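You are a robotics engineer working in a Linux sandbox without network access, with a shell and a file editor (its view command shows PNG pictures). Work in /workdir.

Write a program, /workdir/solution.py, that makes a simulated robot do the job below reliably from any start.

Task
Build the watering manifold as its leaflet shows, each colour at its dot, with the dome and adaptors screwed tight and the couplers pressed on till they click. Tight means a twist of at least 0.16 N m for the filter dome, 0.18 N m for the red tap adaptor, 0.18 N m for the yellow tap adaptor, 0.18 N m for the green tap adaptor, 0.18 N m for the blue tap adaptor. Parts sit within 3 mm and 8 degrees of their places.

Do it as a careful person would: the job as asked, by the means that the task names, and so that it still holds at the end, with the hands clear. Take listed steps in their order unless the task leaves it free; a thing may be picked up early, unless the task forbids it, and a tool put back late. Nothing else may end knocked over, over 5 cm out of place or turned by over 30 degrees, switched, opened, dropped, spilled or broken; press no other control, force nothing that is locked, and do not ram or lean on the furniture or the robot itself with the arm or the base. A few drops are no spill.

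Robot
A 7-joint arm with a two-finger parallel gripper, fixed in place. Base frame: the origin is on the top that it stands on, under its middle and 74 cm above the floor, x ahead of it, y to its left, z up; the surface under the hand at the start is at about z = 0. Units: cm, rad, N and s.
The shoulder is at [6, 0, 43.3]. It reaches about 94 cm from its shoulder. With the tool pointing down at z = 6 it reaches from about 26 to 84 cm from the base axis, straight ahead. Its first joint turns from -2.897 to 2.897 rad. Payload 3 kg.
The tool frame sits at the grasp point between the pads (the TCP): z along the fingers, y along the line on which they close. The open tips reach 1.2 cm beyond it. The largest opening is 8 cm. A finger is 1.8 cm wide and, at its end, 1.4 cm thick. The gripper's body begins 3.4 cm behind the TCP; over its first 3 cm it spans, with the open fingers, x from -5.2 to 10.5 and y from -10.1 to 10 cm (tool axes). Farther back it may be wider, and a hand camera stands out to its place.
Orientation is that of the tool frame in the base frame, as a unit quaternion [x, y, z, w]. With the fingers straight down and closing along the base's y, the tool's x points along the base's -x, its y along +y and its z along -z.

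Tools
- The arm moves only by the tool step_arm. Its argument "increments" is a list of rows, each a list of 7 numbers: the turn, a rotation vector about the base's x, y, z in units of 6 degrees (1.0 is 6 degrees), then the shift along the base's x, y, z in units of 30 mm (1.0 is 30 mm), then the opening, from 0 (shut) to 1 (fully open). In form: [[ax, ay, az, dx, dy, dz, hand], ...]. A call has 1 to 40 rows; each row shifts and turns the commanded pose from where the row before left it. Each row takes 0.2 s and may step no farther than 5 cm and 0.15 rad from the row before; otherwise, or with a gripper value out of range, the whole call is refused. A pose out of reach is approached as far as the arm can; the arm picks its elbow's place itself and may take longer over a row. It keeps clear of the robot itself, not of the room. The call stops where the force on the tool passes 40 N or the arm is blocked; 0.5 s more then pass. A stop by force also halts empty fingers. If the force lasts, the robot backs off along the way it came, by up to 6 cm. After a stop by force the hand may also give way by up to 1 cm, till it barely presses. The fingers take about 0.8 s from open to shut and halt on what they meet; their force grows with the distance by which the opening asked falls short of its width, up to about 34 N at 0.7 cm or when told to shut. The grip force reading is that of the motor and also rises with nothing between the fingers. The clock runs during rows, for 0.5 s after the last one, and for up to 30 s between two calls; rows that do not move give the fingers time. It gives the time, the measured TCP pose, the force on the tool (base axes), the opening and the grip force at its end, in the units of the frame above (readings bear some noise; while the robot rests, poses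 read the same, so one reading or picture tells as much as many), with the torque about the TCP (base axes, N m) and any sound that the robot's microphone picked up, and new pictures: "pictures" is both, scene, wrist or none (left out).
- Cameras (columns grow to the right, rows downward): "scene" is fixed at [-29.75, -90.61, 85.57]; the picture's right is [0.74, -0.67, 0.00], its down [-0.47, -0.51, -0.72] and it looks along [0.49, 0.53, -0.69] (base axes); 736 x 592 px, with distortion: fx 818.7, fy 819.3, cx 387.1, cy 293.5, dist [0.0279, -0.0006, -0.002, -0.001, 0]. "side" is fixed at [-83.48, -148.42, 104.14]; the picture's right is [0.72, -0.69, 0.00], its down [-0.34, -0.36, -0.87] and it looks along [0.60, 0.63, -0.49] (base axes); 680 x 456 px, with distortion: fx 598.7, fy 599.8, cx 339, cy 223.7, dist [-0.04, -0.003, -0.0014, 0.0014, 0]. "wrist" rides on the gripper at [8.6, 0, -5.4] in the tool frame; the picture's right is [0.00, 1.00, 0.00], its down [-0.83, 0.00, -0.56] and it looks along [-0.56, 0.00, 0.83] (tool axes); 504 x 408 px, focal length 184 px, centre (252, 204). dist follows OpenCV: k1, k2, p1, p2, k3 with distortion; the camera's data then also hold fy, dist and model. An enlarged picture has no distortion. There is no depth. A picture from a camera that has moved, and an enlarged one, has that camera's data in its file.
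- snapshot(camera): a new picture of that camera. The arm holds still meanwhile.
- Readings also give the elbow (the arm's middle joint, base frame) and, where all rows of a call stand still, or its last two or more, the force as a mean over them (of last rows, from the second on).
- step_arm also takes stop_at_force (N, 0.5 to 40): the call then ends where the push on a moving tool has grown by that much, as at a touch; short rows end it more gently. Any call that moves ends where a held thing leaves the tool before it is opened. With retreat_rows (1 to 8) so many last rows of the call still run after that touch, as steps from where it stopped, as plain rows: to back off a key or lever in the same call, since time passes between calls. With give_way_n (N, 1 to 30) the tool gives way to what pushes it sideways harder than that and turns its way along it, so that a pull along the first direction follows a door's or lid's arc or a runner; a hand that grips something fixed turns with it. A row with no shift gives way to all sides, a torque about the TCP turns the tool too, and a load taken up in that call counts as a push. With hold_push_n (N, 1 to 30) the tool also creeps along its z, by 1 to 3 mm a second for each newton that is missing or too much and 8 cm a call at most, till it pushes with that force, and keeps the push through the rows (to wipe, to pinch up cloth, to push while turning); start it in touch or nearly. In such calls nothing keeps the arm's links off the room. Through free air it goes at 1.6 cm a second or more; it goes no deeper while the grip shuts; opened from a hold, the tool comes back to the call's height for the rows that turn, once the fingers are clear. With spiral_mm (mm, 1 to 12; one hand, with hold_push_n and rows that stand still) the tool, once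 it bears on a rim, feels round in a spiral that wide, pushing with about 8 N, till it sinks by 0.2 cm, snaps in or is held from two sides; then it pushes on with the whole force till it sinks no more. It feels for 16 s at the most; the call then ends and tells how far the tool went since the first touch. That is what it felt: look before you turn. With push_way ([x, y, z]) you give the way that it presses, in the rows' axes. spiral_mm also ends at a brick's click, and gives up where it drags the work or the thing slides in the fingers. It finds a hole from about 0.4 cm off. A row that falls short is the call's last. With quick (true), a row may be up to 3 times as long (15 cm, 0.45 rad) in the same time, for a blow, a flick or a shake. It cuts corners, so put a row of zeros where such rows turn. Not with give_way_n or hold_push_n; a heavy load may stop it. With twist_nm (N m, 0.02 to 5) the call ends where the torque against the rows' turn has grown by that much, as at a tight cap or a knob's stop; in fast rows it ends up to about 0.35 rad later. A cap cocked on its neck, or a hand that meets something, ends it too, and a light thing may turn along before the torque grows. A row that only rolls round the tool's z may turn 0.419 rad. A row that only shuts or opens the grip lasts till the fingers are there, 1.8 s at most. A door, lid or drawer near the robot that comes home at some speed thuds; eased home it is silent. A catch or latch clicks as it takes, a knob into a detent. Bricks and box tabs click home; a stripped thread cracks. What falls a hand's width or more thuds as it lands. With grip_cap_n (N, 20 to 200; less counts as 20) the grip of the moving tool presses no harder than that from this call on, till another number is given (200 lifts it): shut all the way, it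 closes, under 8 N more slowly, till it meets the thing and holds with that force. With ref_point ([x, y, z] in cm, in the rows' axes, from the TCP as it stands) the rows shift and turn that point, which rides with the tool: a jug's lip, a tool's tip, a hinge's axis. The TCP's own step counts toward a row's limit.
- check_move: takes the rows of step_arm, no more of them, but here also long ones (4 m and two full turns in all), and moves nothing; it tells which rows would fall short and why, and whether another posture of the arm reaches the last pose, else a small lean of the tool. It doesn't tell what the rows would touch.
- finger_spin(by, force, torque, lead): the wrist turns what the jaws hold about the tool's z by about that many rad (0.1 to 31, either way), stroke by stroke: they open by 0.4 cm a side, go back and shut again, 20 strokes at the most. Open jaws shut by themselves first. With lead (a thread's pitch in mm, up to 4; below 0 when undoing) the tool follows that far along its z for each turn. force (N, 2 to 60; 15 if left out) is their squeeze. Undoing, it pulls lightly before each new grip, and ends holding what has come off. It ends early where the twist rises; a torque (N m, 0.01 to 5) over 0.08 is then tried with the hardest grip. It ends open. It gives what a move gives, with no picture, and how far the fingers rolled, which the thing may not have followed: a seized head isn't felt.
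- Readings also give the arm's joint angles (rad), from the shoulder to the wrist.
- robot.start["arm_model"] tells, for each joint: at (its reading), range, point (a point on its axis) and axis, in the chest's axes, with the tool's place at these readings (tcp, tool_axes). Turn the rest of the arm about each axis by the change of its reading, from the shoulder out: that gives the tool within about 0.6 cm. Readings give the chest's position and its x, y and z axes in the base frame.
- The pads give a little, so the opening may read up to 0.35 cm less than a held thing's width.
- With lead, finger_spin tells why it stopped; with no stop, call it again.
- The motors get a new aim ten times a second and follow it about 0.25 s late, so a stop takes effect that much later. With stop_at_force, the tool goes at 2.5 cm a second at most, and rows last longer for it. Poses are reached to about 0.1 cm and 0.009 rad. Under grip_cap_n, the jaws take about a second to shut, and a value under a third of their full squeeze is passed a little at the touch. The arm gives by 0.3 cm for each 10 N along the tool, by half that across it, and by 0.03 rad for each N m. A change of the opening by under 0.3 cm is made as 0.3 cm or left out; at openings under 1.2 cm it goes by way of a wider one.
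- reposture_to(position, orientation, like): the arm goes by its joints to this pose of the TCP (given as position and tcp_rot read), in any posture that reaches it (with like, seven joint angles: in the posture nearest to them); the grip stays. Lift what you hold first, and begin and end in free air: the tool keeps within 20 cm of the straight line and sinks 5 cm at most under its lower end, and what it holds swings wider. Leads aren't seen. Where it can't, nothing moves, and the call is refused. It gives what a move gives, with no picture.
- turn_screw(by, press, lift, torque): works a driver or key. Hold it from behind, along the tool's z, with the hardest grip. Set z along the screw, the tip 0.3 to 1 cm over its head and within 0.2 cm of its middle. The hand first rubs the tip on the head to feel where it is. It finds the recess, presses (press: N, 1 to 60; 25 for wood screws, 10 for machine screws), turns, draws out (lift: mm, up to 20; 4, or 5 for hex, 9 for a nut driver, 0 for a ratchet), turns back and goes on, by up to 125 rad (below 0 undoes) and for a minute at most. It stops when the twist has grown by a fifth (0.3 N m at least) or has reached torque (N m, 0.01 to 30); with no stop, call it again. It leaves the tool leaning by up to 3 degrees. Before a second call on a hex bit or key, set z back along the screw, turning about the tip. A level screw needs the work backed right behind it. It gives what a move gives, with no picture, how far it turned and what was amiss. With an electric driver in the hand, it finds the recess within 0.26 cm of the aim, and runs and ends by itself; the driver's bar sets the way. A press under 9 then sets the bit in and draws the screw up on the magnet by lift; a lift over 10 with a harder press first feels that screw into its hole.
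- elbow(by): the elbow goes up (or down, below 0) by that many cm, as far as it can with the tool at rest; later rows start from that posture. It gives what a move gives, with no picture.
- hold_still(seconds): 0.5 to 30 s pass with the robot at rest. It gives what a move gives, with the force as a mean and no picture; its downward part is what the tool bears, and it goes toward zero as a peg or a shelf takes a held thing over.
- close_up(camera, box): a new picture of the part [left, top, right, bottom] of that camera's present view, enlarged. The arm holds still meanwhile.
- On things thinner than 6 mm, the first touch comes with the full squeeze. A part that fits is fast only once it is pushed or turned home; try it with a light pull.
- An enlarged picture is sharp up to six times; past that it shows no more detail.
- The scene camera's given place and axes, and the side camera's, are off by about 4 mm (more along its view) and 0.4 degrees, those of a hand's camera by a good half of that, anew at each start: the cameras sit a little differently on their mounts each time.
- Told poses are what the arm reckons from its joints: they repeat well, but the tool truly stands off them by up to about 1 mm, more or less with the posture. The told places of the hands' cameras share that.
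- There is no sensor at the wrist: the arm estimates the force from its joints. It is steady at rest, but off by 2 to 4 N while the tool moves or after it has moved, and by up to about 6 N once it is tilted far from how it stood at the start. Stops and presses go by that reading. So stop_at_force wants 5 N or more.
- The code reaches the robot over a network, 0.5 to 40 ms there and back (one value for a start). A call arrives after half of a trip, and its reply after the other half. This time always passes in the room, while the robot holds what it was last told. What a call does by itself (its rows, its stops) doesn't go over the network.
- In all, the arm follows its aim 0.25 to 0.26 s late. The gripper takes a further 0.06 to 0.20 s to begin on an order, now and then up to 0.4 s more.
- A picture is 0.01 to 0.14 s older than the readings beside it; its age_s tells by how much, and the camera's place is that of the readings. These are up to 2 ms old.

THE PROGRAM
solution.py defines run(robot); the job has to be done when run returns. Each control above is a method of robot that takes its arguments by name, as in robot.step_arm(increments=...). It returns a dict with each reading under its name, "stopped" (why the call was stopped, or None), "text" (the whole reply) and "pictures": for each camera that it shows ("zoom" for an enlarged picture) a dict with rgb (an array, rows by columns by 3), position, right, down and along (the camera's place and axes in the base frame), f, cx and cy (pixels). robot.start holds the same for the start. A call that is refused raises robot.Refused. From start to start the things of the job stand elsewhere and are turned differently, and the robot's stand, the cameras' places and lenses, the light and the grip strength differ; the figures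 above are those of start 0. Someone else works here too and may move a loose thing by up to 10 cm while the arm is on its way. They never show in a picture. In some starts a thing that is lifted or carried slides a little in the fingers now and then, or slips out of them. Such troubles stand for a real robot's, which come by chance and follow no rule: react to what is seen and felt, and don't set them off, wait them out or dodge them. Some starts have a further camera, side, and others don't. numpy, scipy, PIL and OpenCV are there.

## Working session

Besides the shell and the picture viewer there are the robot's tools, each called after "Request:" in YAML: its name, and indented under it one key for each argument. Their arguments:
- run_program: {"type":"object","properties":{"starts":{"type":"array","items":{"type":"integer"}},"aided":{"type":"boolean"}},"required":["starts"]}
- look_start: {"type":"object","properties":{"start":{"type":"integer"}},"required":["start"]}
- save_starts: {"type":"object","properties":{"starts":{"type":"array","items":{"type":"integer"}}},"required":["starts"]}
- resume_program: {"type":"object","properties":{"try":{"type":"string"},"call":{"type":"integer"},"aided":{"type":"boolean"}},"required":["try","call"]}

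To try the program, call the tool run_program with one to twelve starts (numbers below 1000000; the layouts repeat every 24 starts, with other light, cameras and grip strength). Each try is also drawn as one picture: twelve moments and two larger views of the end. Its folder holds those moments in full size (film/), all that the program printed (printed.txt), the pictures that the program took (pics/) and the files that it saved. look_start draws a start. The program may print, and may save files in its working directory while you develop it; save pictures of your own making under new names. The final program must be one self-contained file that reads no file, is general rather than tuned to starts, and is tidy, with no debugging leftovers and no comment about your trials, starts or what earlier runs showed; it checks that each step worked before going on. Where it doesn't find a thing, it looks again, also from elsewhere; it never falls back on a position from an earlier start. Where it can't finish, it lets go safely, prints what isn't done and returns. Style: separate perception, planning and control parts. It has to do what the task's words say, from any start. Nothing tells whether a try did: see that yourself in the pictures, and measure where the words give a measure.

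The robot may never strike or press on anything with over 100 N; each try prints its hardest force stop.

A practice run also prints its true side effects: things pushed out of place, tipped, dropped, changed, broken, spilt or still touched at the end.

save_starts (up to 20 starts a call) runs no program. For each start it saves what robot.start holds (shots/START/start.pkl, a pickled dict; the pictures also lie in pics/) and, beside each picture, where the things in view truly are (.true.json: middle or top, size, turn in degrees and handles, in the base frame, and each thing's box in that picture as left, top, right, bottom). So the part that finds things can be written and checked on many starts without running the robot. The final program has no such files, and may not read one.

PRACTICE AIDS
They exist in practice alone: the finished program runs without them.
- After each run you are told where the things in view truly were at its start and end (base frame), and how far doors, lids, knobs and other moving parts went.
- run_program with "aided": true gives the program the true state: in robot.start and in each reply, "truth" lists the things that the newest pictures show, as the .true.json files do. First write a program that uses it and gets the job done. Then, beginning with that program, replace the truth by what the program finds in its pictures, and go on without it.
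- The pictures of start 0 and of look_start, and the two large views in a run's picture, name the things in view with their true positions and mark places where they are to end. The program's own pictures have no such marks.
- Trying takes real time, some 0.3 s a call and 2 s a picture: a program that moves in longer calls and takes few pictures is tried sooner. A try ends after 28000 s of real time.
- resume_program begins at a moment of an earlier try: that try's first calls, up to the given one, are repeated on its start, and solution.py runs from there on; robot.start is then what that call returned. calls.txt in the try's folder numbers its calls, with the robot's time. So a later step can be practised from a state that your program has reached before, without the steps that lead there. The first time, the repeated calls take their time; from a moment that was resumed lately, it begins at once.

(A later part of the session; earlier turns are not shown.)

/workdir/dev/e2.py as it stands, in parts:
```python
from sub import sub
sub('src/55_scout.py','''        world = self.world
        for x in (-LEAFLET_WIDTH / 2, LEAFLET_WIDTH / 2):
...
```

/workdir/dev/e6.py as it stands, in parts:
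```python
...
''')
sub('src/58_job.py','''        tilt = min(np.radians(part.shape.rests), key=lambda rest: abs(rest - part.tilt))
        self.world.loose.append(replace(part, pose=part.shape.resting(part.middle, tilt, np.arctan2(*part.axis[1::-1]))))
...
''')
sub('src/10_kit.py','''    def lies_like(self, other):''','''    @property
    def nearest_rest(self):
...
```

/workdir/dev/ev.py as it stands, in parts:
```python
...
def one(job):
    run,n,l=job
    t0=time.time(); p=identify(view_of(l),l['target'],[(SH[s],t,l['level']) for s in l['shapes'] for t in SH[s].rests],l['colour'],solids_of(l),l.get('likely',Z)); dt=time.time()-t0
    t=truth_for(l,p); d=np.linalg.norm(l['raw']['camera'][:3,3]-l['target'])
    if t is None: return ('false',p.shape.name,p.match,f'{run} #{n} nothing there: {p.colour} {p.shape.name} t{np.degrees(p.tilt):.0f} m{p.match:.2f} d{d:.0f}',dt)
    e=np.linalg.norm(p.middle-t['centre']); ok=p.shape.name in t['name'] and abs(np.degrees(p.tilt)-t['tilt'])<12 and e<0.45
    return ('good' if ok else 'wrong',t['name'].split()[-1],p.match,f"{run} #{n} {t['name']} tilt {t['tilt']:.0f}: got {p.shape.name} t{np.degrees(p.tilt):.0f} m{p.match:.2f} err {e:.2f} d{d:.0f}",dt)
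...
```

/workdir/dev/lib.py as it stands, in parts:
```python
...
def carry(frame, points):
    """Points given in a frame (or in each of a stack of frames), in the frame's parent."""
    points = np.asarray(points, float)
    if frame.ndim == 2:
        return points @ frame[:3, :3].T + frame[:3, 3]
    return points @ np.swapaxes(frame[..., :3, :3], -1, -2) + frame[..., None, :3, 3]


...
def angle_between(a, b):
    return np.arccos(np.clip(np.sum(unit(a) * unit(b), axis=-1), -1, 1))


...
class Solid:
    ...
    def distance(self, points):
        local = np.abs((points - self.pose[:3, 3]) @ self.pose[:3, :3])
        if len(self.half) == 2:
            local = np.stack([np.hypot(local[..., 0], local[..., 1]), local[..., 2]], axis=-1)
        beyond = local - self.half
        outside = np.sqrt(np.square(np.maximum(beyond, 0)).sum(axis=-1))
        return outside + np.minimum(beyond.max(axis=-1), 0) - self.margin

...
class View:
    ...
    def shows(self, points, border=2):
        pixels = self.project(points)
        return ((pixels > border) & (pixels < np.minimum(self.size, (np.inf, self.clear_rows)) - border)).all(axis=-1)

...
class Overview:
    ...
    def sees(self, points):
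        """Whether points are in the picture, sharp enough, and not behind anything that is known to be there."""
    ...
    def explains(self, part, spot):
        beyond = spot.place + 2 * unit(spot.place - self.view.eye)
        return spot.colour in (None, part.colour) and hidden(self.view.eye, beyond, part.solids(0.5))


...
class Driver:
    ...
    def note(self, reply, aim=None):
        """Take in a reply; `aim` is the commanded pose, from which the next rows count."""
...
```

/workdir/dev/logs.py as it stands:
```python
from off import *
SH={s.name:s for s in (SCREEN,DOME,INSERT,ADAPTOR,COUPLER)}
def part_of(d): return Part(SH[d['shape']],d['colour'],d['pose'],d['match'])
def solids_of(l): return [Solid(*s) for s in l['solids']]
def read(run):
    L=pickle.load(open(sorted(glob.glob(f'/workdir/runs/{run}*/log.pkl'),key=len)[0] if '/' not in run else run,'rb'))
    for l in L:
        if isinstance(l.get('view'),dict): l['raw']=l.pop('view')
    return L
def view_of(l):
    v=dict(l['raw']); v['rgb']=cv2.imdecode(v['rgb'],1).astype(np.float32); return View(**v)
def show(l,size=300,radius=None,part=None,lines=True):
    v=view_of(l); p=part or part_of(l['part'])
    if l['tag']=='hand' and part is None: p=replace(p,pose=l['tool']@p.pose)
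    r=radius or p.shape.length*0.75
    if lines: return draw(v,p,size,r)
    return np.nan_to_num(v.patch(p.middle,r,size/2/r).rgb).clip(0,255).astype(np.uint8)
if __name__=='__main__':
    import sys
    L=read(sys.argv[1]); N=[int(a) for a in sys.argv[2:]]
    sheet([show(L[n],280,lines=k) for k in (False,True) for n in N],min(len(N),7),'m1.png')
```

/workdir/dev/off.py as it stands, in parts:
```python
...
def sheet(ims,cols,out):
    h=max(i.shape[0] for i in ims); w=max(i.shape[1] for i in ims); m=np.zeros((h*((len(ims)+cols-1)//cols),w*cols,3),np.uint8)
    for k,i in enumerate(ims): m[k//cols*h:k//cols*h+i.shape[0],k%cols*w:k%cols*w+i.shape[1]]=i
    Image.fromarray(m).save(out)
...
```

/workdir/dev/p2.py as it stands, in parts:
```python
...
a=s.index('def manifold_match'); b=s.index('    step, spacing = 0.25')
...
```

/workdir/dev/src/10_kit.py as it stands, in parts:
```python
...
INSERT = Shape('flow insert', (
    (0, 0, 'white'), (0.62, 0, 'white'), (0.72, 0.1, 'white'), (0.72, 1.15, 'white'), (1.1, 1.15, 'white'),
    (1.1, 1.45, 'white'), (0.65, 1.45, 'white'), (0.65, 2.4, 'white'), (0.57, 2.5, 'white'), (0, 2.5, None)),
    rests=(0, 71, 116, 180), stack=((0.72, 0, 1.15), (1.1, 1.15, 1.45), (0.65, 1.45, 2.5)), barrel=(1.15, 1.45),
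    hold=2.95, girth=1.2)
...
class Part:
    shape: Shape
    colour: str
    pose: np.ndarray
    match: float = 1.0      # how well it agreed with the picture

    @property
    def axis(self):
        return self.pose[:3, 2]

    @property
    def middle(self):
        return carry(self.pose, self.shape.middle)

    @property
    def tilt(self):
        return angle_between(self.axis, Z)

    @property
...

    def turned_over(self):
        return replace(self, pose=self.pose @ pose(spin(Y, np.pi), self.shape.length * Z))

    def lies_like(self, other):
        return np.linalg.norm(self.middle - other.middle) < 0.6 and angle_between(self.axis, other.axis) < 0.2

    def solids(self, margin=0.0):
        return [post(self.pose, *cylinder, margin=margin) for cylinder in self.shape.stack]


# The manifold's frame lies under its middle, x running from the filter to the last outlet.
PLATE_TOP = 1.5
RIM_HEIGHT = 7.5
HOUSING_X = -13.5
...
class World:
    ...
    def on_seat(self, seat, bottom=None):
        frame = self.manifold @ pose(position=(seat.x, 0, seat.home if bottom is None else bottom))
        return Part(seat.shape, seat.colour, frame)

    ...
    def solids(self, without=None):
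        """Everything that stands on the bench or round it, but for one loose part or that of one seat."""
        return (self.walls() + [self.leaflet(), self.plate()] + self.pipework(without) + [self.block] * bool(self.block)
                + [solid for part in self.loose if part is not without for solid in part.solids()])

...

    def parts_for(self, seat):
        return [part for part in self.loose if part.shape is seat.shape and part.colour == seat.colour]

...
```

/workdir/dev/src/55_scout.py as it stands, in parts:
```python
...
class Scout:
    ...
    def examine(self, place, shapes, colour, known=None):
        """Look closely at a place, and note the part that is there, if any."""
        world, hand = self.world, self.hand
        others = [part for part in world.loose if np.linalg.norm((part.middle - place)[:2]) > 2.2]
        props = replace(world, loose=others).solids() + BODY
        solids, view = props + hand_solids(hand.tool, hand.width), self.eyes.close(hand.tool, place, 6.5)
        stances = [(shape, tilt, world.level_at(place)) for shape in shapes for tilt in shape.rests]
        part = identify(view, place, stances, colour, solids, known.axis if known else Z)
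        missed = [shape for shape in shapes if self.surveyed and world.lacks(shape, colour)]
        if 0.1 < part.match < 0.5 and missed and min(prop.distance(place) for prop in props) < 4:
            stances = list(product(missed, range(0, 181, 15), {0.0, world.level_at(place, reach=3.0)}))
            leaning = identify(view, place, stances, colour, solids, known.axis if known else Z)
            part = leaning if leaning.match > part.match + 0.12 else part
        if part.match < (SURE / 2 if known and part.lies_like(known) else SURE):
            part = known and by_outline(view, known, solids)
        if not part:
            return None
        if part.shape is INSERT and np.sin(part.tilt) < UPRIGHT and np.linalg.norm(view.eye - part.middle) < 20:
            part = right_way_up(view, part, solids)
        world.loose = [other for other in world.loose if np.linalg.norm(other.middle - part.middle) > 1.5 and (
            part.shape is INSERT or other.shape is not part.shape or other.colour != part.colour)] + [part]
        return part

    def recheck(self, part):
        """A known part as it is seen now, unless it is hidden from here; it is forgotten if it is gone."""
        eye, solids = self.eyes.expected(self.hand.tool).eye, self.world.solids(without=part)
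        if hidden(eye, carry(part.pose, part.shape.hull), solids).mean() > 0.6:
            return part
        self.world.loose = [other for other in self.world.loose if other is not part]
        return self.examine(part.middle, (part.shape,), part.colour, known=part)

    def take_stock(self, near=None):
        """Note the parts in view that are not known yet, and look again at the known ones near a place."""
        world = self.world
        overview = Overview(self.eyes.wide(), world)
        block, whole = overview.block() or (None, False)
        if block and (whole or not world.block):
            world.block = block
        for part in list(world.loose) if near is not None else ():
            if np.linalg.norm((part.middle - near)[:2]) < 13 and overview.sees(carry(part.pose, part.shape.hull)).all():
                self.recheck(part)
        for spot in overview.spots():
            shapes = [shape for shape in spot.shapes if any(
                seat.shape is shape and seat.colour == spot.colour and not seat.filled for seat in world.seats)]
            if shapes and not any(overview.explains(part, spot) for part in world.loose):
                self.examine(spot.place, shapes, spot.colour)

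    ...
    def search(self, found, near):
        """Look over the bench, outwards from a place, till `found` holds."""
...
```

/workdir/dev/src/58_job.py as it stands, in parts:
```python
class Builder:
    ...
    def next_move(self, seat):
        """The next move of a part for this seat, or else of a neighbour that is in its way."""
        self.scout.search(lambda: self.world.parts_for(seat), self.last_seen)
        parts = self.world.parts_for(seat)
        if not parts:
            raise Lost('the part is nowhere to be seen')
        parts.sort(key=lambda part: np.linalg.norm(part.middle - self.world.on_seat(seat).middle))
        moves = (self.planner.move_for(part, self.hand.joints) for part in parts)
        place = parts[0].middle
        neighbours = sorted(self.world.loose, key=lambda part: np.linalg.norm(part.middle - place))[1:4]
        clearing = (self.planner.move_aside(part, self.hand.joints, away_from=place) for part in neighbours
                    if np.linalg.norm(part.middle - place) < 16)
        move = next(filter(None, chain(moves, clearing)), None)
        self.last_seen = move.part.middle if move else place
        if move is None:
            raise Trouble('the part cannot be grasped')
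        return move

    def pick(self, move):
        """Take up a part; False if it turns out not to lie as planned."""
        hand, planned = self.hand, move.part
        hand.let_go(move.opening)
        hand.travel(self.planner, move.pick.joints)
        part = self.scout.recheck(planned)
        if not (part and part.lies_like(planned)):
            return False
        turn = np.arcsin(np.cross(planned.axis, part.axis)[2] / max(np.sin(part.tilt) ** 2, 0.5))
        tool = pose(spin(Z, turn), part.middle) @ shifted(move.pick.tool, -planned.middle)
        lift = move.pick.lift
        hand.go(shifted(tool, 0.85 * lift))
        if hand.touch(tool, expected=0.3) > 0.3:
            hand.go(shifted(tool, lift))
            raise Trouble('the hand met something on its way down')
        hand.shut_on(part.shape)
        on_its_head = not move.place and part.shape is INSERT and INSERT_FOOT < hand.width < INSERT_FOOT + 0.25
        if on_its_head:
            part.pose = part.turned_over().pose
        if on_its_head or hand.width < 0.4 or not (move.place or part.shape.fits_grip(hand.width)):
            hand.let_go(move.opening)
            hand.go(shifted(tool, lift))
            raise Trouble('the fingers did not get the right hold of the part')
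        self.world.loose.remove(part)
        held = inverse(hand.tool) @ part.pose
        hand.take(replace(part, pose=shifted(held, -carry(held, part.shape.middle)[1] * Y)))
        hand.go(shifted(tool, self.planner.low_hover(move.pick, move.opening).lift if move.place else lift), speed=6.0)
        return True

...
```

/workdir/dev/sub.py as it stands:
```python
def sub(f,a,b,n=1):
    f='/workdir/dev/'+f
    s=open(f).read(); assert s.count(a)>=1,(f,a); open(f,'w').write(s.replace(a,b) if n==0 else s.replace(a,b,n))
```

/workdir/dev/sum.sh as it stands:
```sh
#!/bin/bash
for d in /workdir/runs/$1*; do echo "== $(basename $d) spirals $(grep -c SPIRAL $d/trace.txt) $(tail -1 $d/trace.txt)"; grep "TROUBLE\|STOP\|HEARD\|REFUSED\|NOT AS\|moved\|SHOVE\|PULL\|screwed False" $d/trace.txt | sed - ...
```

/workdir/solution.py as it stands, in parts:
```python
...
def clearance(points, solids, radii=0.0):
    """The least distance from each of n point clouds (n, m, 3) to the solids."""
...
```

```bash
cd /workdir/dev; ./sum.sh 029 8
```

```text
== 029_start120 spirals 0  282.3 real 1013 s
 213.2 TROUBLE in next_move : the part cannot be grasped | tool [ 38.65 -18.93  15.71] w 3.38
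 221.0 TROUBLE in next_move : the part cannot be grasped | tool [ 49.08 -51.14  24.22] w 3.38
 227.0 TROUBLE in next_move : the part cannot be grasped | tool [ 49.08 -51.14  24.22] w 3.38
 247.2 TROUBLE in next_move : the part cannot be grasped | tool [ 48.92 -52.04  24.21] w 3.38
 252.9 TROUBLE in next_move : the part cannot be grasped | tool [ 48.92 -52.04  24.21] w 3.38
 258.8 TROUBLE in next_move : the part cannot be grasped | tool [ 48.92 -52.04  24.21] w 3.38
 265.4 TROUBLE in next_move : the part cannot be grasped | tool [ 49.17 -52.85  24.2 ] w 3.38
 271.3 TROUBLE in next_move : the part cannot be grasped | tool [ 49.17 -52.85  24.2 ] w 3.38
== 029_start121 spirals 0 1542.5 real 2485 s
 948.3  NOT AS PLANNED w 5.24
== 029_start122 spirals 4 1735.6 real 2827 s
 226.1   manifold moved 0.20
 407.8   manifold moved 0.20
 430.1   STOP  14: F 40 N [ 40.62 -29.93   9.02] [-0.71  0.53 -0.    2.46  0.01  0.15  0.06]
 430.8   SHOVE [ 40.62 -29.92   9.03] 
 584.1  NOT AS PLANNED w 4.18
 660.9   STOP the held thing left the tool; the commanded pose is now the measured one [29.05 -3.51  6.45] [-0.95  0.64  0.34  2.65  0.61  0
 660.9 TROUBLE in travel : the part slipped out of the fingers | tool [29.05 -3.51  6.45] w 0.0
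 780.4   manifold moved 0.23
== 029_start123 spirals 0  400.0 real 1294 s
 223.9 TROUBLE in next_move : the part cannot be grasped | tool [40.18 16.37 15.66] w 3.4
 230.8 TROUBLE in next_move : the part cannot be grasped | tool [47.49  4.46 24.2 ] w 3.4
 259.7 TROUBLE in next_move : the part cannot be grasped | tool [47.49  4.46 24.2 ] w 3.4
 287.9 TROUBLE in next_move : the part cannot be grasped | tool [47.49  4.46 24.2 ] w 3.4
 320.2 TROUBLE in next_move : the part cannot be grasped | tool [47.49  4.46 24.2 ] w 3.4
 355.1 TROUBLE in next_move : the part cannot be grasped | tool [47.49  4.46 24.2 ] w 3.4
 383.4 TROUBLE in next_move : the part cannot be grasped | tool [47.71  3.66 24.2 ] w 3.4
 389.4 TROUBLE in next_move : the part cannot be grasped | tool [47.71  3.66 24.21] w 3.4
== 029_start124 spirals 0 1463.5 real 2476 s
 317.9   STOP  6: the torque grew by the amount asked; the commanded pose is now the measured one [56.9  -0.17 11.23] [ 0.34  0.56 -0.28  2.
1090.3  NOT AS PLANNED w 5.0
1275.6  NOT AS PLANNED w 5.0
1340.2   manifold moved 0.32
1453.7   manifold moved 0.60
== 029_start125 spirals 3 1619.9 real 2590 s
 460.3   STOP  16: F 43 N [39.78 36.9   9.06] [ 0.76  0.58  0.04  2.33 -0.11  0.23  0.65]
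 461.0   SHOVE [39.78 36.89  9.06] 
 609.0   STOP  14: F 48 N [39.7  23.85  9.06] [ 0.63  0.48 -0.    2.6   0.08  0.06  0.82]
 609.7   SHOVE [39.69 23.85  9.05] 
1236.3  NOT AS PLANNED w 5.02
1329.8 TROUBLE in pick : the fingers did not get the right hold of the part | tool [23.59 29.25  8.37] w 4.96
1352.2  NOT AS PLANNED w 4.96
1387.2  NOT AS PLANNED w 5.0
== 029_start126 spirals 3 1770.7 real 2901 s
 464.4   STOP  6: the torque grew by the amount asked; the commanded pose is now the measured one [47.98 -8.48 11.37] [ 0.22  0.45 -0.29  2.
 671.7  NOT AS PLANNED w 5.16
1373.2   STOP the held thing left the tool; the commanded pose is now the measured one [  1.61 -34.59   6.49] [-0.79  0.81 -0.58  2.33 -0.03
1373.2 TROUBLE in travel : the part slipped out of the fingers | tool [  1.61 -34.59   6.49] w 0.0
1700.1  NOT AS PLANNED w 5.04
== 029_start127 spirals 0 1470.4 real 2480 s
 231.7  NOT AS PLANNED w 6.83
 402.4   manifold moved 0.18
 418.4   STOP  1: F 40 N [ 39.52 -28.72   9.06] [-0.75  0.51  0.02  2.52 -0.1   0.12  0.16]
== 029_start128 spirals 2 1520.2 real 2473 s
 318.9   STOP  6: the torque grew by the amount asked; the commanded pose is now the measured one [19.93 40.39 11.23] [ 1.6   0.45 -0.24  2.
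 354.9   manifold moved 0.16
 515.2 TROUBLE in pick : the fingers did not get the right hold of the part | tool [75.   35.81  9.38] w 4.25
== 029_start129 spirals 2 1855.4 real 2920 s
 454.9   STOP  6: the torque grew by the amount asked; the commanded pose is now the measured one [ 38.05 -16.17  11.29] [-0.21  0.36 -0.09 
 640.5   STOP  15: F 40 N [ 38.96 -36.64   9.04] [-0.85  0.57  0.01  2.35 -0.03  0.21 -1.6 ]
 641.2   SHOVE [ 38.96 -36.64   9.04] 
 695.5  NOT AS PLANNED w 5.18
 732.3   STOP the held thing left the tool; the commanded pose is now the measured one [  9.44 -27.18   5.31] [-2.2   0.7   0.35  2.52  0.53
 732.3 TROUBLE in travel : the part slipped out of the fingers | tool [  9.44 -27.18   5.31] w 0.0
 810.4  NOT AS PLANNED w 5.18
 840.2  NOT AS PLANNED w 5.21
== 029_start130 spirals 3 1753.1 real 2976 s
 483.4  NOT AS PLANNED w 6.75
 527.5  NOT AS PLANNED w 6.83
 634.9   STOP  6: the torque grew by the amount asked; the commanded pose is now the measured one [65.2   7.42 11.18] [ 0.43  0.71 -0.28  1.
1351.3   manifold moved 0.16
1667.1   STOP the held thing left the tool; the commanded pose is now the measured one [42.05  6.5   4.6 ] [-0.14  0.62  0.22  2.47  0.33  0
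1667.1 TROUBLE in travel : the part slipped out of the fingers | tool [42.05  6.5   4.6 ] w 0.0
== 029_start131 spirals 5 1676.8 real 2749 s
 187.1   STOP  6: the held thing left the tool; the commanded pose is now the measured one [42.12 49.15 11.27] [ 0.83  0.71  0.1   1.94 -0.1
 187.1 TROUBLE in pick : the part slipped out of the fingers | tool [42.12 49.15 11.27] w 0.99
 621.0  NOT AS PLANNED w 5.25
1094.1   STOP  6: the torque grew by the amount asked; the commanded pose is now the measured one [39.05  7.92  8.67] [ 0.29  0.45  0.12  2.
1306.2  NOT AS PLANNED w 5.02
1330.5   STOP the held thing left the tool; the commanded pose is now the measured one [ 39.1  -26.33   5.52] [-0.14  0.92 -0.35  1.92 -0.11
1330.5 TROUBLE in travel : the part slipped out of the fingers | tool [ 39.1  -26.33   5.52] w 0.0
```

```bash
cd /workdir/dev; export OMP_NUM_THREADS=1 OPENBLAS_NUM_THREADS=1; cat > t65.py <<'E'
from ev import *
import collections
rows=[]
for f in sorted(glob.glob('/workdir/runs/02[6-9]*/log.pkl')):
    for n,l in enumerate(read(f)):
        if l['tag']!='identify': continue
        p=part_of(l['part']); T=[t for t in l['truth'] if p.shape.name in t['name'] and (p.colour or '') in t['name']]
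        e=min([np.linalg.norm(t['centre']-p.middle) for t in T],default=None)
        rows.append((f.split('/')[3],n,p.shape.name,p.match,e,np.linalg.norm(l['raw']['camera'][:3,3]-l['target']),len(l['shapes'])))
pickle.dump(rows,open('ids.pkl','wb'))
for s in SH:
    m=[r[3] for r in rows if r[2]==s and r[4] is not None and r[4]<1 and r[6]>=1]
    print(s,len(m),np.percentile(m,[0,2,5,10,25,50]))
for r in rows:
    if r[3]>0.33 and (r[4] is not None and r[4]>2.5) and r[0]!='028_start105': print('%s #%d %s m%.2f err %.1f d%.0f n%d'%r)
ims=[]
for run,N in (('029_start120',[28]),('029_start123',[38,46,37])):
    L=read(run); ims+=[show(L[n],300,radius=9) for n in N]
sheet(ims,4,'m1.png')
E
timeout 550 python -u t65.py; sed -n '1,32p' /workdir/runs/029_start120/trace.txt | cut -c1-120
```

```text
filter screen 130 [0.29 0.34 0.52 0.56 0.62 0.66]
filter dome 190 [0.41 0.44 0.47 0.52 0.64 0.71]
flow insert 562 [0.2  0.54 0.57 0.6  0.65 0.69]
tap adaptor 882 [0.23 0.48 0.56 0.63 0.75 0.8 ]
hose coupler 915 [-0.18  0.29  0.34  0.46  0.58  0.69]
027_start80 #86 hose coupler m0.44 err 71.8 d33 n2
027_start80 #87 hose coupler m0.49 err 71.9 d35 n1
027_start80 #89 hose coupler m0.45 err 69.1 d30 n1
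027_start80 #91 hose coupler m0.48 err 72.0 d29 n1
027_start80 #96 hose coupler m0.40 err 71.9 d30 n1
027_start80 #147 hose coupler m0.44 err 71.9 d33 n2
027_start80 #158 tap adaptor m0.60 err 3.7 d12 n1
027_start80 #159 tap adaptor m0.53 err 2.9 d14 n1
028_start100 #33 filter dome m0.38 err 53.2 d38 n3
028_start102 #32 filter dome m0.36 err 46.4 d40 n3
028_start102 #109 flow insert m0.37 err 25.3 d38 n1
028_start102 #110 flow insert m0.40 err 24.1 d38 n1
028_start102 #136 flow insert m0.36 err 18.2 d39 n1
028_start102 #137 flow insert m0.38 err 16.5 d39 n1
028_start106 #10 hose coupler m0.44 err 80.1 d43 n2
028_start106 #14 filter dome m0.35 err 22.8 d41 n3
028_start106 #16 hose coupler m0.47 err 21.6 d32 n2
028_start99 #111 hose coupler m0.34 err 2.5 d30 n1
029_start120 #28 filter dome m0.39 err 46.4 d53 n3
029_start123 #37 filter dome m0.33 err 42.9 d52 n3
029_start123 #38 filter dome m0.47 err 42.9 d48 n3
029_start123 #46 filter dome m0.36 err 23.4 d36 n2
029_start123 #51 filter dome m0.37 err 23.3 d36 n2
029_start123 #57 filter dome m0.35 err 23.4 d36 n2
029_start123 #63 filter dome m0.37 err 23.4 d36 n2
029_start123 #68 filter dome m0.35 err 23.4 d36 n2
029_start125 #76 hose coupler m0.54 err 3.5 d30 n1
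029_start127 #10 hose coupler m0.48 err 5.1 d47 n2
029_start131 #22 filter dome m0.34 err 39.7 d45 n3
  17.1   #0.. dots from 22 [4, 4, 4, 4]
  17.1   calibrated [ 39.57 -32.4    0.  ] -86.33 n [4, 4, 4, 4] misfit 0.011 [ 0.12 -0.25 -0.03]
  29.3   bench [ 48.54 -35.15] -90.1 []
  33.5   #8 overview 9 spots
  33.5   #9 identify red adaptor [35.78 -3.73  1.6 ] t90 m0.86 d37 err [0.08 0.07 0.  ] tilt 90 dyaw -5
  33.5   #10 identify yellow adaptor [  9.77 -31.62   1.6 ] t90 m0.83 d51 err [-0.33  0.08  0.  ] tilt 90 dyaw -6
  33.5   #11 identify green adaptor [17.35 -5.15  1.5 ] t110 m0.67 d46 err [-0.55 -0.05 -0.1 ] tilt 90 dyaw 12
  33.5   #12 identify blue adaptor [ 25.37 -23.17   1.6 ] t90 m0.84 d39 err [-0.13  0.03  0.  ] tilt 90 dyaw -5
  33.5   #13 identify  screen [ 25.65 -15.53   3.  ] t0 m0.70 d41 err [-0.05  0.07 -0.  ] tilt 0 dyaw -0
  33.5   #14 identify  insert [ 26.71 -32.44   1.25] t0 m0.68 d41 err [-0.19 -0.04 -0.05] tilt 0 dyaw -0
  33.5   #15 identify  dome [47.36 -5.74  2.4 ] t90 m0.79 d34 err [ 0.06 -0.04  0.  ] tilt 90 dyaw 0
  81.5   #16 overview 11 spots
  81.5   #17 identify yellow coupler [ 27.38 -39.1    1.5 ] t90 m0.80 d44 err [-0.12 -0.1   0.  ] tilt 90 dyaw -1
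  81.5   #18 identify blue coupler [ 16.62 -44.67   1.5 ] t90 m0.79 d50 err [-0.08 -0.07  0.  ] tilt 90 dyaw 0
  81.5   #19 identify  insert [ 21.35 -39.23   1.25] t0 m0.68 d44 err [-0.15 -0.13 -0.05] tilt 0 dyaw -0
 104.9   #20 overview 18 spots
 104.9   #21 identify red coupler [ 18.92 -59.62   3.  ] t0 m0.71 d38 err [-0.08 -0.02  0.  ] tilt 0 dyaw -0
 104.9   #22 identify red adaptor [ 27.61 -12.74   1.5 ] t110 m-0.21 d47 err [-8.09 -8.94 -0.1 ] tilt 90 dyaw -25
 104.9   #23 identify yellow adaptor [ 33.12 -58.16   3.3 ] t110 m-0.01 d46 err [ 23.02 -26.46   1.7 ] tilt 90 dyaw -135
 104.9   #24 identify yellow adaptor [ 34.11 -58.1    3.4 ] t90 m0.01 d49 err [ 24.01 -26.4    1.8 ] tilt 90 dyaw 35
 104.9   #25 identify green coupler [ 29.44 -69.82   1.54] t115 m0.22 d49 err [0.64 4.38 0.04] tilt 90 dyaw 161
 104.9   #26 identify  insert [ 24.35 -46.54   1.25] t0 m0.74 d37 err [ 0.05 -0.04 -0.05] tilt 0 dyaw -0
 104.9   #27 identify  insert [ 41.93 -67.79   1.25] t0 m0.67 d53 err [-0.07 -0.19 -0.05] tilt 0 dyaw 0
 104.9   #28 identify  dome [ 50.64 -51.93   2.4 ] t90 m0.39 d53 err [  3.34 -46.23  -0.  ] tilt 90 dyaw -62
 149.8   #29 overview 12 spots
 149.8   #30 identify yellow adaptor [ 33.19 -63.97   3.3 ] t110 m0.04 d41 err [ 23.09 -32.27   1.7 ] tilt 90 dyaw -144
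 149.8   #31 identify yellow adaptor [ 33.2  -59.02   3.3 ] t110 m0.04 d44 err [ 23.1  -27.32   1.7 ] tilt 90 dyaw -149
 149.8   #32 identify yellow adaptor [ 33.19 -63.98   3.3 ] t110 m0.10 d44 err [ 23.09 -32.28   1.7 ] tilt 90 dyaw -144
 149.8   #33 identify green coupler [ 28.79 -74.33   1.5 ] t90 m0.73 d41 err [-0.01 -0.13  0.  ] tilt 90 dyaw 0
 178.1   #34 overview 7 spots
 178.1 survey: 14 parts; block True
 178.1 SEAT filter screen
```

View /workdir/dev/m1.png

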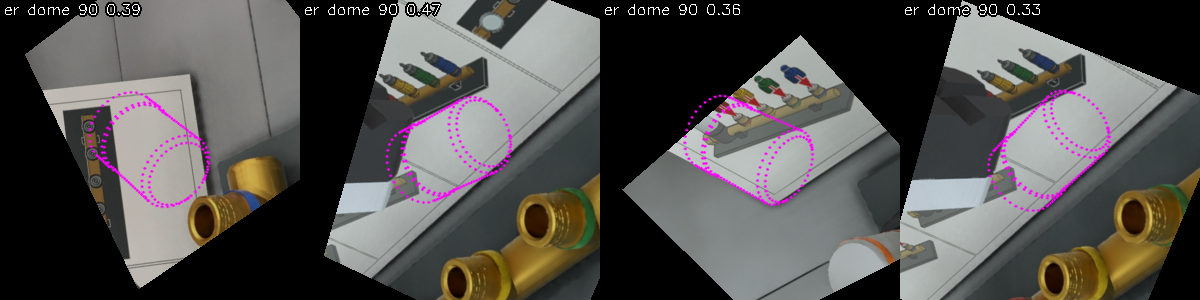

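```bash
cd /workdir/dev; export OMP_NUM_THREADS=1 OPENBLAS_NUM_THREADS=1; cat > t66.py <<'E'
from ev import *
ims=[]
for run,N in (('027_start80',[87,158]),('028_start106',[10,16]),('028_start102',[110]),('029_start125',[76]),('029_start127',[10]),('028_start100',[33])):
    L=read(run); ims+=[show(L[n],300,radius=8) for n in N]
sheet(ims,4,'m1.png')
E
python t66.py; awk '$1>1225 && $1<1400' /workdir/runs/029_start125/trace.txt | cut -c1-150;  awk '$1>495 && $1<560' /workdir/runs/029_start128/trace.txt | cut -c1-150; awk '$1>170 && $1<240' /workdir/runs/029_start131/trace.txt | cut -c1-150
```

```text
1236.3   #69 identify red coupler [ 9.12 37.77  1.5 ] t90 m0.68 d11 err [ 0.22 -0.13  0.  ] tilt 90 dyaw 90
1236.3  NOT AS PLANNED w 5.02
1236.3  move red coupler [ 9.12 37.77  1.5 ] t90 m0.68 open 5.0 skew 0 z [ 0.58 -0.07 -0.81] cost 4.5 to [16.04 37.83  2.14] 2.5
1248.0   #70 identify red coupler [ 9.06 37.79  1.5 ] t90 m0.69 d11 err [ 0.16 -0.11  0.  ] tilt 90 dyaw 90
1257.3  picked w 2.91
1273.6   touch left 0.76 at [16.04 37.85  2.1 ] lateral [0.   0.02]
1276.1  move red coupler [16.22 37.19  3.  ] t0 m0.69 open 5.0 skew 0 z [ 0.  0. -1.] cost 0.3
1281.7   #71 identify red coupler [16.18 37.16  3.  ] t0 m0.58 d16 err [-0.02 -0.04  0.  ] tilt 0 dyaw -0
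1291.7  picked w 2.58
1300.8   manifold [39.7  37.23 -0.  ] -89.89 n 4 misfit 0.007
1300.8   #72 in hand thought [-0.03  0.    0.8 ] seen [0. 0. 0.] pitch 0.2 m0.45 w2.58 true [-0.03  0.04  0.06] tilt 0
1305.3   touch left 0.71 at [39.61 43.26 13.1 ] lateral [-0.06  0.04]
1310.8   pressed [39.53 43.27 12.94] snap
1313.0   #73 on seat [-0.05  0.01  0.06] m0.61 true [-0.19  0.07  0.  ] tilt 0
1313.0 DONE red hose coupler
1313.0 SEAT yellow hose coupler
1313.0  move yellow coupler [24.83 28.57  1.5 ] t90 m0.77 open 5.0 skew 0 z [-0.  0. -1.] cost 0.6 to [17.45 36.8   1.82] 1.3
1319.0   #74 identify yellow coupler [24.75 28.57  1.5 ] t90 m0.72 d16 err [ 0.05 -0.03  0.  ] tilt 90 dyaw -0
1329.8 TROUBLE in pick : the fingers did not get the right hold of the part | tool [23.59 29.25  8.37] w 4.96
1331.9  look round [24.83 28.57  1.5 ]
1335.6   #75 identify blue coupler [20.48 20.67  1.5 ] t90 m0.77 d33 err [ 0.08 -0.13  0.  ] tilt 90 dyaw 1
1335.6   #76 identify yellow coupler [26.68 26.86  1.5 ] t90 m0.54 d30 err [-2.12  2.76  0.  ] tilt 90 dyaw 90
1335.6   #77 overview 4 spots
1335.6   #78 identify yellow coupler [39.04 13.57  3.3 ] t90 m-0.21 d34 err [ 10.24 -10.53   1.8 ] tilt 90 dyaw -29
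1335.6 SEAT yellow hose coupler
1335.6  move yellow coupler [26.68 26.86  1.5 ] t90 m0.54 open 5.0 skew 0 z [ 0.51 -0.63 -0.59] cost 3.1 to [23.41 37.54  2.21] 2.6
1352.2   #79 identify yellow coupler [28.88 24.06  1.5 ] t90 m0.69 d17 err [ 0.08 -0.04  0.  ] tilt 90 dyaw -91
1352.2  NOT AS PLANNED w 4.96
1352.2  move yellow coupler [28.88 24.06  1.5 ] t90 m0.69 open 5.0 skew 0 z [ 0.1  -0.12 -0.99] cost 1.1 to [19.55 38.75  2.02] 1.6
1361.6   #80 identify yellow coupler [28.86 24.06  1.5 ] t90 m0.69 d15 err [ 0.06 -0.04  0.  ] tilt 90 dyaw -90
1370.8  picked w 2.91
1377.4   touch left 0.74 at [19.58 38.79  1.95] lateral [0.03 0.04]
1379.7  move yellow coupler [21.22 37.14  1.5 ] t90 m0.69 open 5.0 skew 0 z [-0.42  0.42 -0.81] cost 2.8 to [23.35 42.5   2.14] 2.2
1387.2   #81 identify yellow coupler [21.97 37.72  1.5 ] t90 m0.62 d11 err [ 0.07 -0.08  0.  ] tilt 90 dyaw -90
1387.2  NOT AS PLANNED w 5.0
1387.2  move yellow coupler [21.97 37.72  1.5 ] t90 m0.62 open 5.0 skew 0 z [-0.42  0.41 -0.81] cost 3.0 to [21.04 37.72  2.14] 2.1
1394.5   #82 identify yellow coupler [22.01 37.69  1.5 ] t90 m0.58 d11 err [ 0.11 -0.11  0.  ] tilt 90 dyaw -90
 499.3   pressed [40.38 39.97  9.13] 
 501.9   #49 on seat [ 0.03 -0.01  0.01] m0.72 true [ 0.1  -0.04 -0.  ] tilt 0
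 501.9 DONE outlet 3 flow insert
 501.9 SEAT outlet 4 flow insert
 501.9  move  insert [75.04 35.81  1.25] t0 m0.76 open 4.2 skew 0 z [ 0.  0. -1.] cost 1.3
 506.8   #50 identify  insert [75.07 35.83  1.25] t0 m0.73 d16 err [-0.03  0.03 -0.05] tilt 0 dyaw 0
 515.2 TROUBLE in pick : the fingers did not get the right hold of the part | tool [75.   35.81  9.38] w 4.25
 517.2  look round [75.04 35.81  1.25]
 519.1   #51 identify green coupler [69.37 24.67  1.5 ] t90 m0.78 d28 err [-0.03 -0.03  0.  ] tilt 90 dyaw 1
 519.1   #52 identify  insert [75.27 37.55  1.09] t116 m-0.36 d30 err [-5.33  5.55 -0.21] tilt 0 dyaw -0
 519.1   #53 overview 5 spots
 519.1   #54 identify  insert [80.57 32.02  1.25] t0 m0.80 d30 err [-0.03  0.02 -0.05] tilt 0 dyaw 0
 519.1 SEAT outlet 4 flow insert
 519.1  move  insert [80.57 32.02  1.25] t0 m0.80 open 4.2 skew 0 z [ 0.45 -0.08 -0.89] cost 1.7 to [50.69 26.63  2.04] 3.4
 531.6   #55 identify  insert [80.64 31.97  1.25] t0 m0.73 d13 err [ 0.04 -0.03 -0.05] tilt 0 dyaw 0
 539.0  picked w 2.07
 553.5   touch left 0.82 at [50.71 26.63  2.05] lateral [0.02 0.  ]
 555.7  move  insert [50.88 26.53  1.25] t0 m0.73 open 4.2 skew 0 z [ 0.  0. -1.] cost 0.3
 178.2   #36 identify  screen [42.15 49.15  3.  ] t0 m0.65 d16 err [ 0.05 -0.05 -0.  ] tilt 0 dyaw 0
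 187.1   STOP stopped in row 6: the held thing left the tool; the commanded pose is now the measured one [42.12 49.15 11.27] [ 0.83  0.71  0.1   1.94 
 187.1 TROUBLE in pick : the part slipped out of the fingers | tool [42.12 49.15 11.27] w 0.99
 188.7  look round [42.12 49.15 11.27]
 190.7   #37 overview 11 spots
 190.7   #38 identify red coupler [44.59 50.56  3.  ] t0 m-0.14 d30 err [28.19 59.56  1.5 ] tilt 90 dyaw 50
 190.7   #39 identify red coupler [46.98 51.95  3.  ] t0 m-0.19 d31 err [30.58 60.95  1.5 ] tilt 90 dyaw 50
 190.7   #40 identify  screen [45.51 51.7   1.25] t90 m0.79 d30 err [ 0.11 -0.   -0.05] tilt 90 dyaw 90
 190.7 SEAT filter screen
 190.7  move  screen [45.51 51.7   1.25] t90 m0.79 open 4.5 skew 0 z [-0. -0. -1.] cost 0.8 to [32.87 51.63  1.77] 2.1
 214.9   #41 identify  screen [45.52 51.68  1.25] t90 m0.79 d14 err [ 0.12 -0.02 -0.05] tilt 90 dyaw 90
 223.3  picked w 2.4
 230.0   touch left 0.81 at [32.93 51.63  1.78] lateral [0.06 0.  ]
 232.2  move  screen [31.51 50.81  1.25] t90 m0.79 open 4.5 skew 0 z [-0.61 -0.35 -0.71] cost 2.8 to [29.5  51.05  4.39] 2.6
 237.8   #42 identify  screen [31.71 50.53  1.25] t90 m0.80 d17 err [ 0.11 -0.07 -0.05] tilt 90 dyaw 90
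```

View /workdir/dev/m1.png

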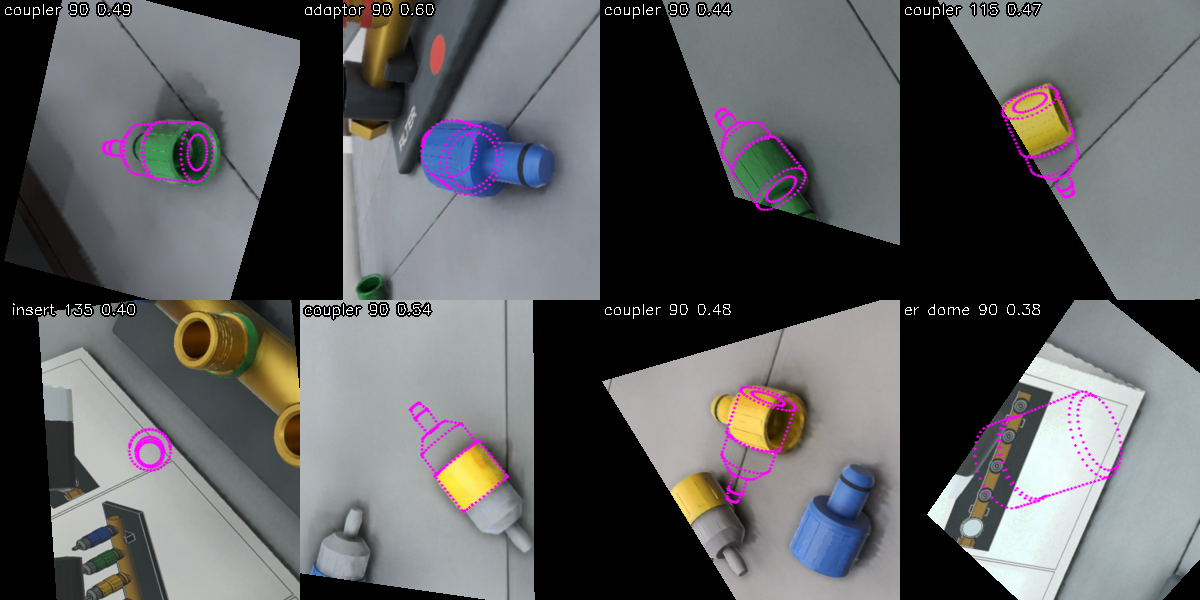

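```bash
cd /workdir/dev; export OMP_NUM_THREADS=1 OPENBLAS_NUM_THREADS=1; python - <<'E'
from sub import *
sub('src/10_kit.py','''    def turned_over(self):''','''    @property
    def beyond_doubt(self):
        return self.match > 0.55

    def turned_over(self):''')
sub('src/10_kit.py','''        return np.linalg.norm(self.middle - other.middle) < 0.6 and angle_between(self.axis, other.axis) < 0.2
''','''        return np.linalg.norm(self.middle - other.middle) < 0.6 and angle_between(self.axis, other.axis) < 0.2

    def overlaps(self, other):
        return any(solid.distance(b.middle) < 0.2 for a, b in ((self, other), (other, self)) for solid in a.solids())

    def is_twin_of(self, other):
        """Whether both are thought to be the same part, of which the kit has only one."""
        return self.shape is not INSERT and (self.shape, self.colour) == (other.shape, other.colour)
''')
sub('src/10_kit.py','''    def parts_for(self, seat):''','''    def note(self, part):
        """Count a part among the loose ones, instead of what was thought to be at its place or to be that part."""
        self.loose = [other for other in self.loose
                      if not (part.overlaps(other) or part.beyond_doubt and part.is_twin_of(other))] + [part]

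    def forget(self, part):
        self.loose = [other for other in self.loose if other is not part]

    def parts_for(self, seat):''')
sub('src/55_scout.py','''        if not part:
            return None
''','''        if not part or min(prop.distance(carry(part.pose, part.shape.hull)).min() for prop in props) < -2.0:
            return None
''')
sub('src/55_scout.py','''        world.loose = [other for other in world.loose if np.linalg.norm(other.middle - part.middle) > 1.5 and (
            part.shape is INSERT or other.shape is not part.shape or other.colour != part.colour)] + [part]
''','''        world.note(part)
''')
sub('src/55_scout.py','''        self.world.loose = [other for other in self.world.loose if other is not part]
''','''        self.world.forget(part)
''')
sub('src/55_scout.py','''            if np.linalg.norm((part.middle - near)[:2]) < 13 and overview.sees(carry(part.pose, part.shape.hull)).all():
                self.recheck(part)
''','''            in_view = overview.view.shows(carry(part.pose, part.shape.hull), 5).all()
            if part in world.loose and in_view and np.linalg.norm((part.middle - near)[:2]) < 13:
                self.recheck(part)
''')
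sub('src/55_scout.py','''not any(overview.explains(part, spot) for part in world.loose):''','''not any(part.beyond_doubt and overview.explains(part, spot) for part in world.loose):''')
sub('src/58_job.py','''        self.scout.search(lambda: self.world.parts_for(seat), self.last_seen)
''','''        wary = self.planner.whim > 2
        self.scout.search(lambda: any(part.beyond_doubt or not wary for part in self.world.parts_for(seat)),
                          self.last_seen)
''')
sub('src/58_job.py','''        parts.sort(key=lambda part: np.linalg.norm(part.middle - self.world.on_seat(seat).middle))
''','''        goal = self.world.on_seat(seat).middle
        parts.sort(key=lambda part: (not part.beyond_doubt, np.linalg.norm(part.middle - goal)))
''')
sub('src/58_job.py','''        self.world.loose.remove(part)
''','''        self.world.loose = [other for other in self.world.loose if not (other is part or other.is_twin_of(part))]
''')
E
./lib.sh; cat > t67.py <<'E'
from ev import *
out=[]
for f in sorted(glob.glob('/workdir/runs/02[6-9]*/log.pkl')):
    for n,l in enumerate(read(f)):
        if l['tag']!='identify' or l['part']['match']<0.33: continue
        p=part_of(l['part']); T=[t for t in l['truth'] if p.shape.name in t['name'] and (p.colour or '') in t['name']]
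        e=min([np.linalg.norm(t['centre']-p.middle) for t in T],default=-1)
        S=solids_of(l)[:-5]; D=[s.distance(carry(p.pose,p.shape.hull)).min() for s in S]
        if min(D)<-0.9 or e>10: print('%s #%d %s m%.2f err %.1f depth %.1f solid %d/%d'%(f.split('/')[3],n,p.shape.name,p.match,e,min(D),np.argmin(D),len(S)))
E
timeout 500 python -u t67.py | grep -v "028_start105" | head -70
```

```text
027_start72 #41 tap adaptor m0.80 err 0.1 depth -1.0 solid 15/46
027_start78 #154 tap adaptor m0.67 err -1.0 depth -1.6 solid 3/47
027_start80 #86 hose coupler m0.44 err 71.8 depth 5.6 solid 41/47
027_start80 #87 hose coupler m0.49 err 71.9 depth 5.5 solid 39/45
027_start80 #89 hose coupler m0.45 err 69.1 depth 5.5 solid 39/45
027_start80 #91 hose coupler m0.48 err 72.0 depth 5.5 solid 39/45
027_start80 #96 hose coupler m0.40 err 71.9 depth 5.4 solid 39/45
027_start80 #147 hose coupler m0.44 err 71.9 depth 5.6 solid 41/47
028_start100 #33 filter dome m0.38 err 53.2 depth -4.8 solid 3/49
028_start102 #32 filter dome m0.36 err 46.4 depth -3.9 solid 3/47
028_start102 #109 flow insert m0.37 err 25.3 depth -1.1 solid 3/46
028_start102 #110 flow insert m0.40 err 24.1 depth 0.2 solid 3/46
028_start102 #136 flow insert m0.36 err 18.2 depth -0.8 solid 3/43
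028_start102 #137 flow insert m0.38 err 16.5 depth 0.2 solid 3/43
028_start106 #10 hose coupler m0.44 err 80.1 depth 9.6 solid 13/20
028_start106 #14 filter dome m0.35 err 22.8 depth -4.9 solid 3/24
028_start106 #16 hose coupler m0.47 err 21.6 depth 14.8 solid 16/24
028_start106 #193 hose coupler m0.71 err 0.1 depth -1.7 solid 3/47
028_start106 #194 hose coupler m0.47 err 2.3 depth -2.5 solid 3/47
028_start106 #195 hose coupler m0.47 err 2.3 depth -2.5 solid 3/47
029_start120 #28 filter dome m0.39 err 46.4 depth -4.5 solid 3/47
029_start123 #37 filter dome m0.33 err 42.9 depth -2.3 solid 3/49
029_start123 #38 filter dome m0.47 err 42.9 depth -3.2 solid 3/49
029_start123 #46 filter dome m0.36 err 23.4 depth -2.7 solid 3/49
029_start123 #51 filter dome m0.37 err 23.3 depth -2.5 solid 3/49
029_start123 #57 filter dome m0.35 err 23.4 depth -2.7 solid 3/49
029_start123 #63 filter dome m0.37 err 23.4 depth -2.5 solid 3/49
029_start123 #68 filter dome m0.35 err 23.4 depth -2.7 solid 3/49
029_start131 #22 filter dome m0.34 err 39.7 depth -4.1 solid 3/37
```

```bash
cd /workdir/dev; python - <<'E'
from sub import *
sub('src/55_scout.py','''        if not part or min(prop.distance(carry(part.pose, part.shape.hull)).min() for prop in props) < -2.0:
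            return None
''','''        if not part or not part.beyond_doubt and clearance(carry(part.pose, [part.shape.hull]), props) < -2.0:
            return None
''')
E
./lib.sh; python - <<'E'
from ev import *
l=read('029_start123')[38]; p=part_of(l['part']); print(clearance(carry(p.pose,[p.shape.hull]),solids_of(l)[:-5]))
E
awk 'length>120{print FILENAME": "FNR}' src/*.py; ./mk.sh dbg.py; python -c "import ast;ast.parse(open('../solution.py').read())"
```

```text
[-3.17]
```

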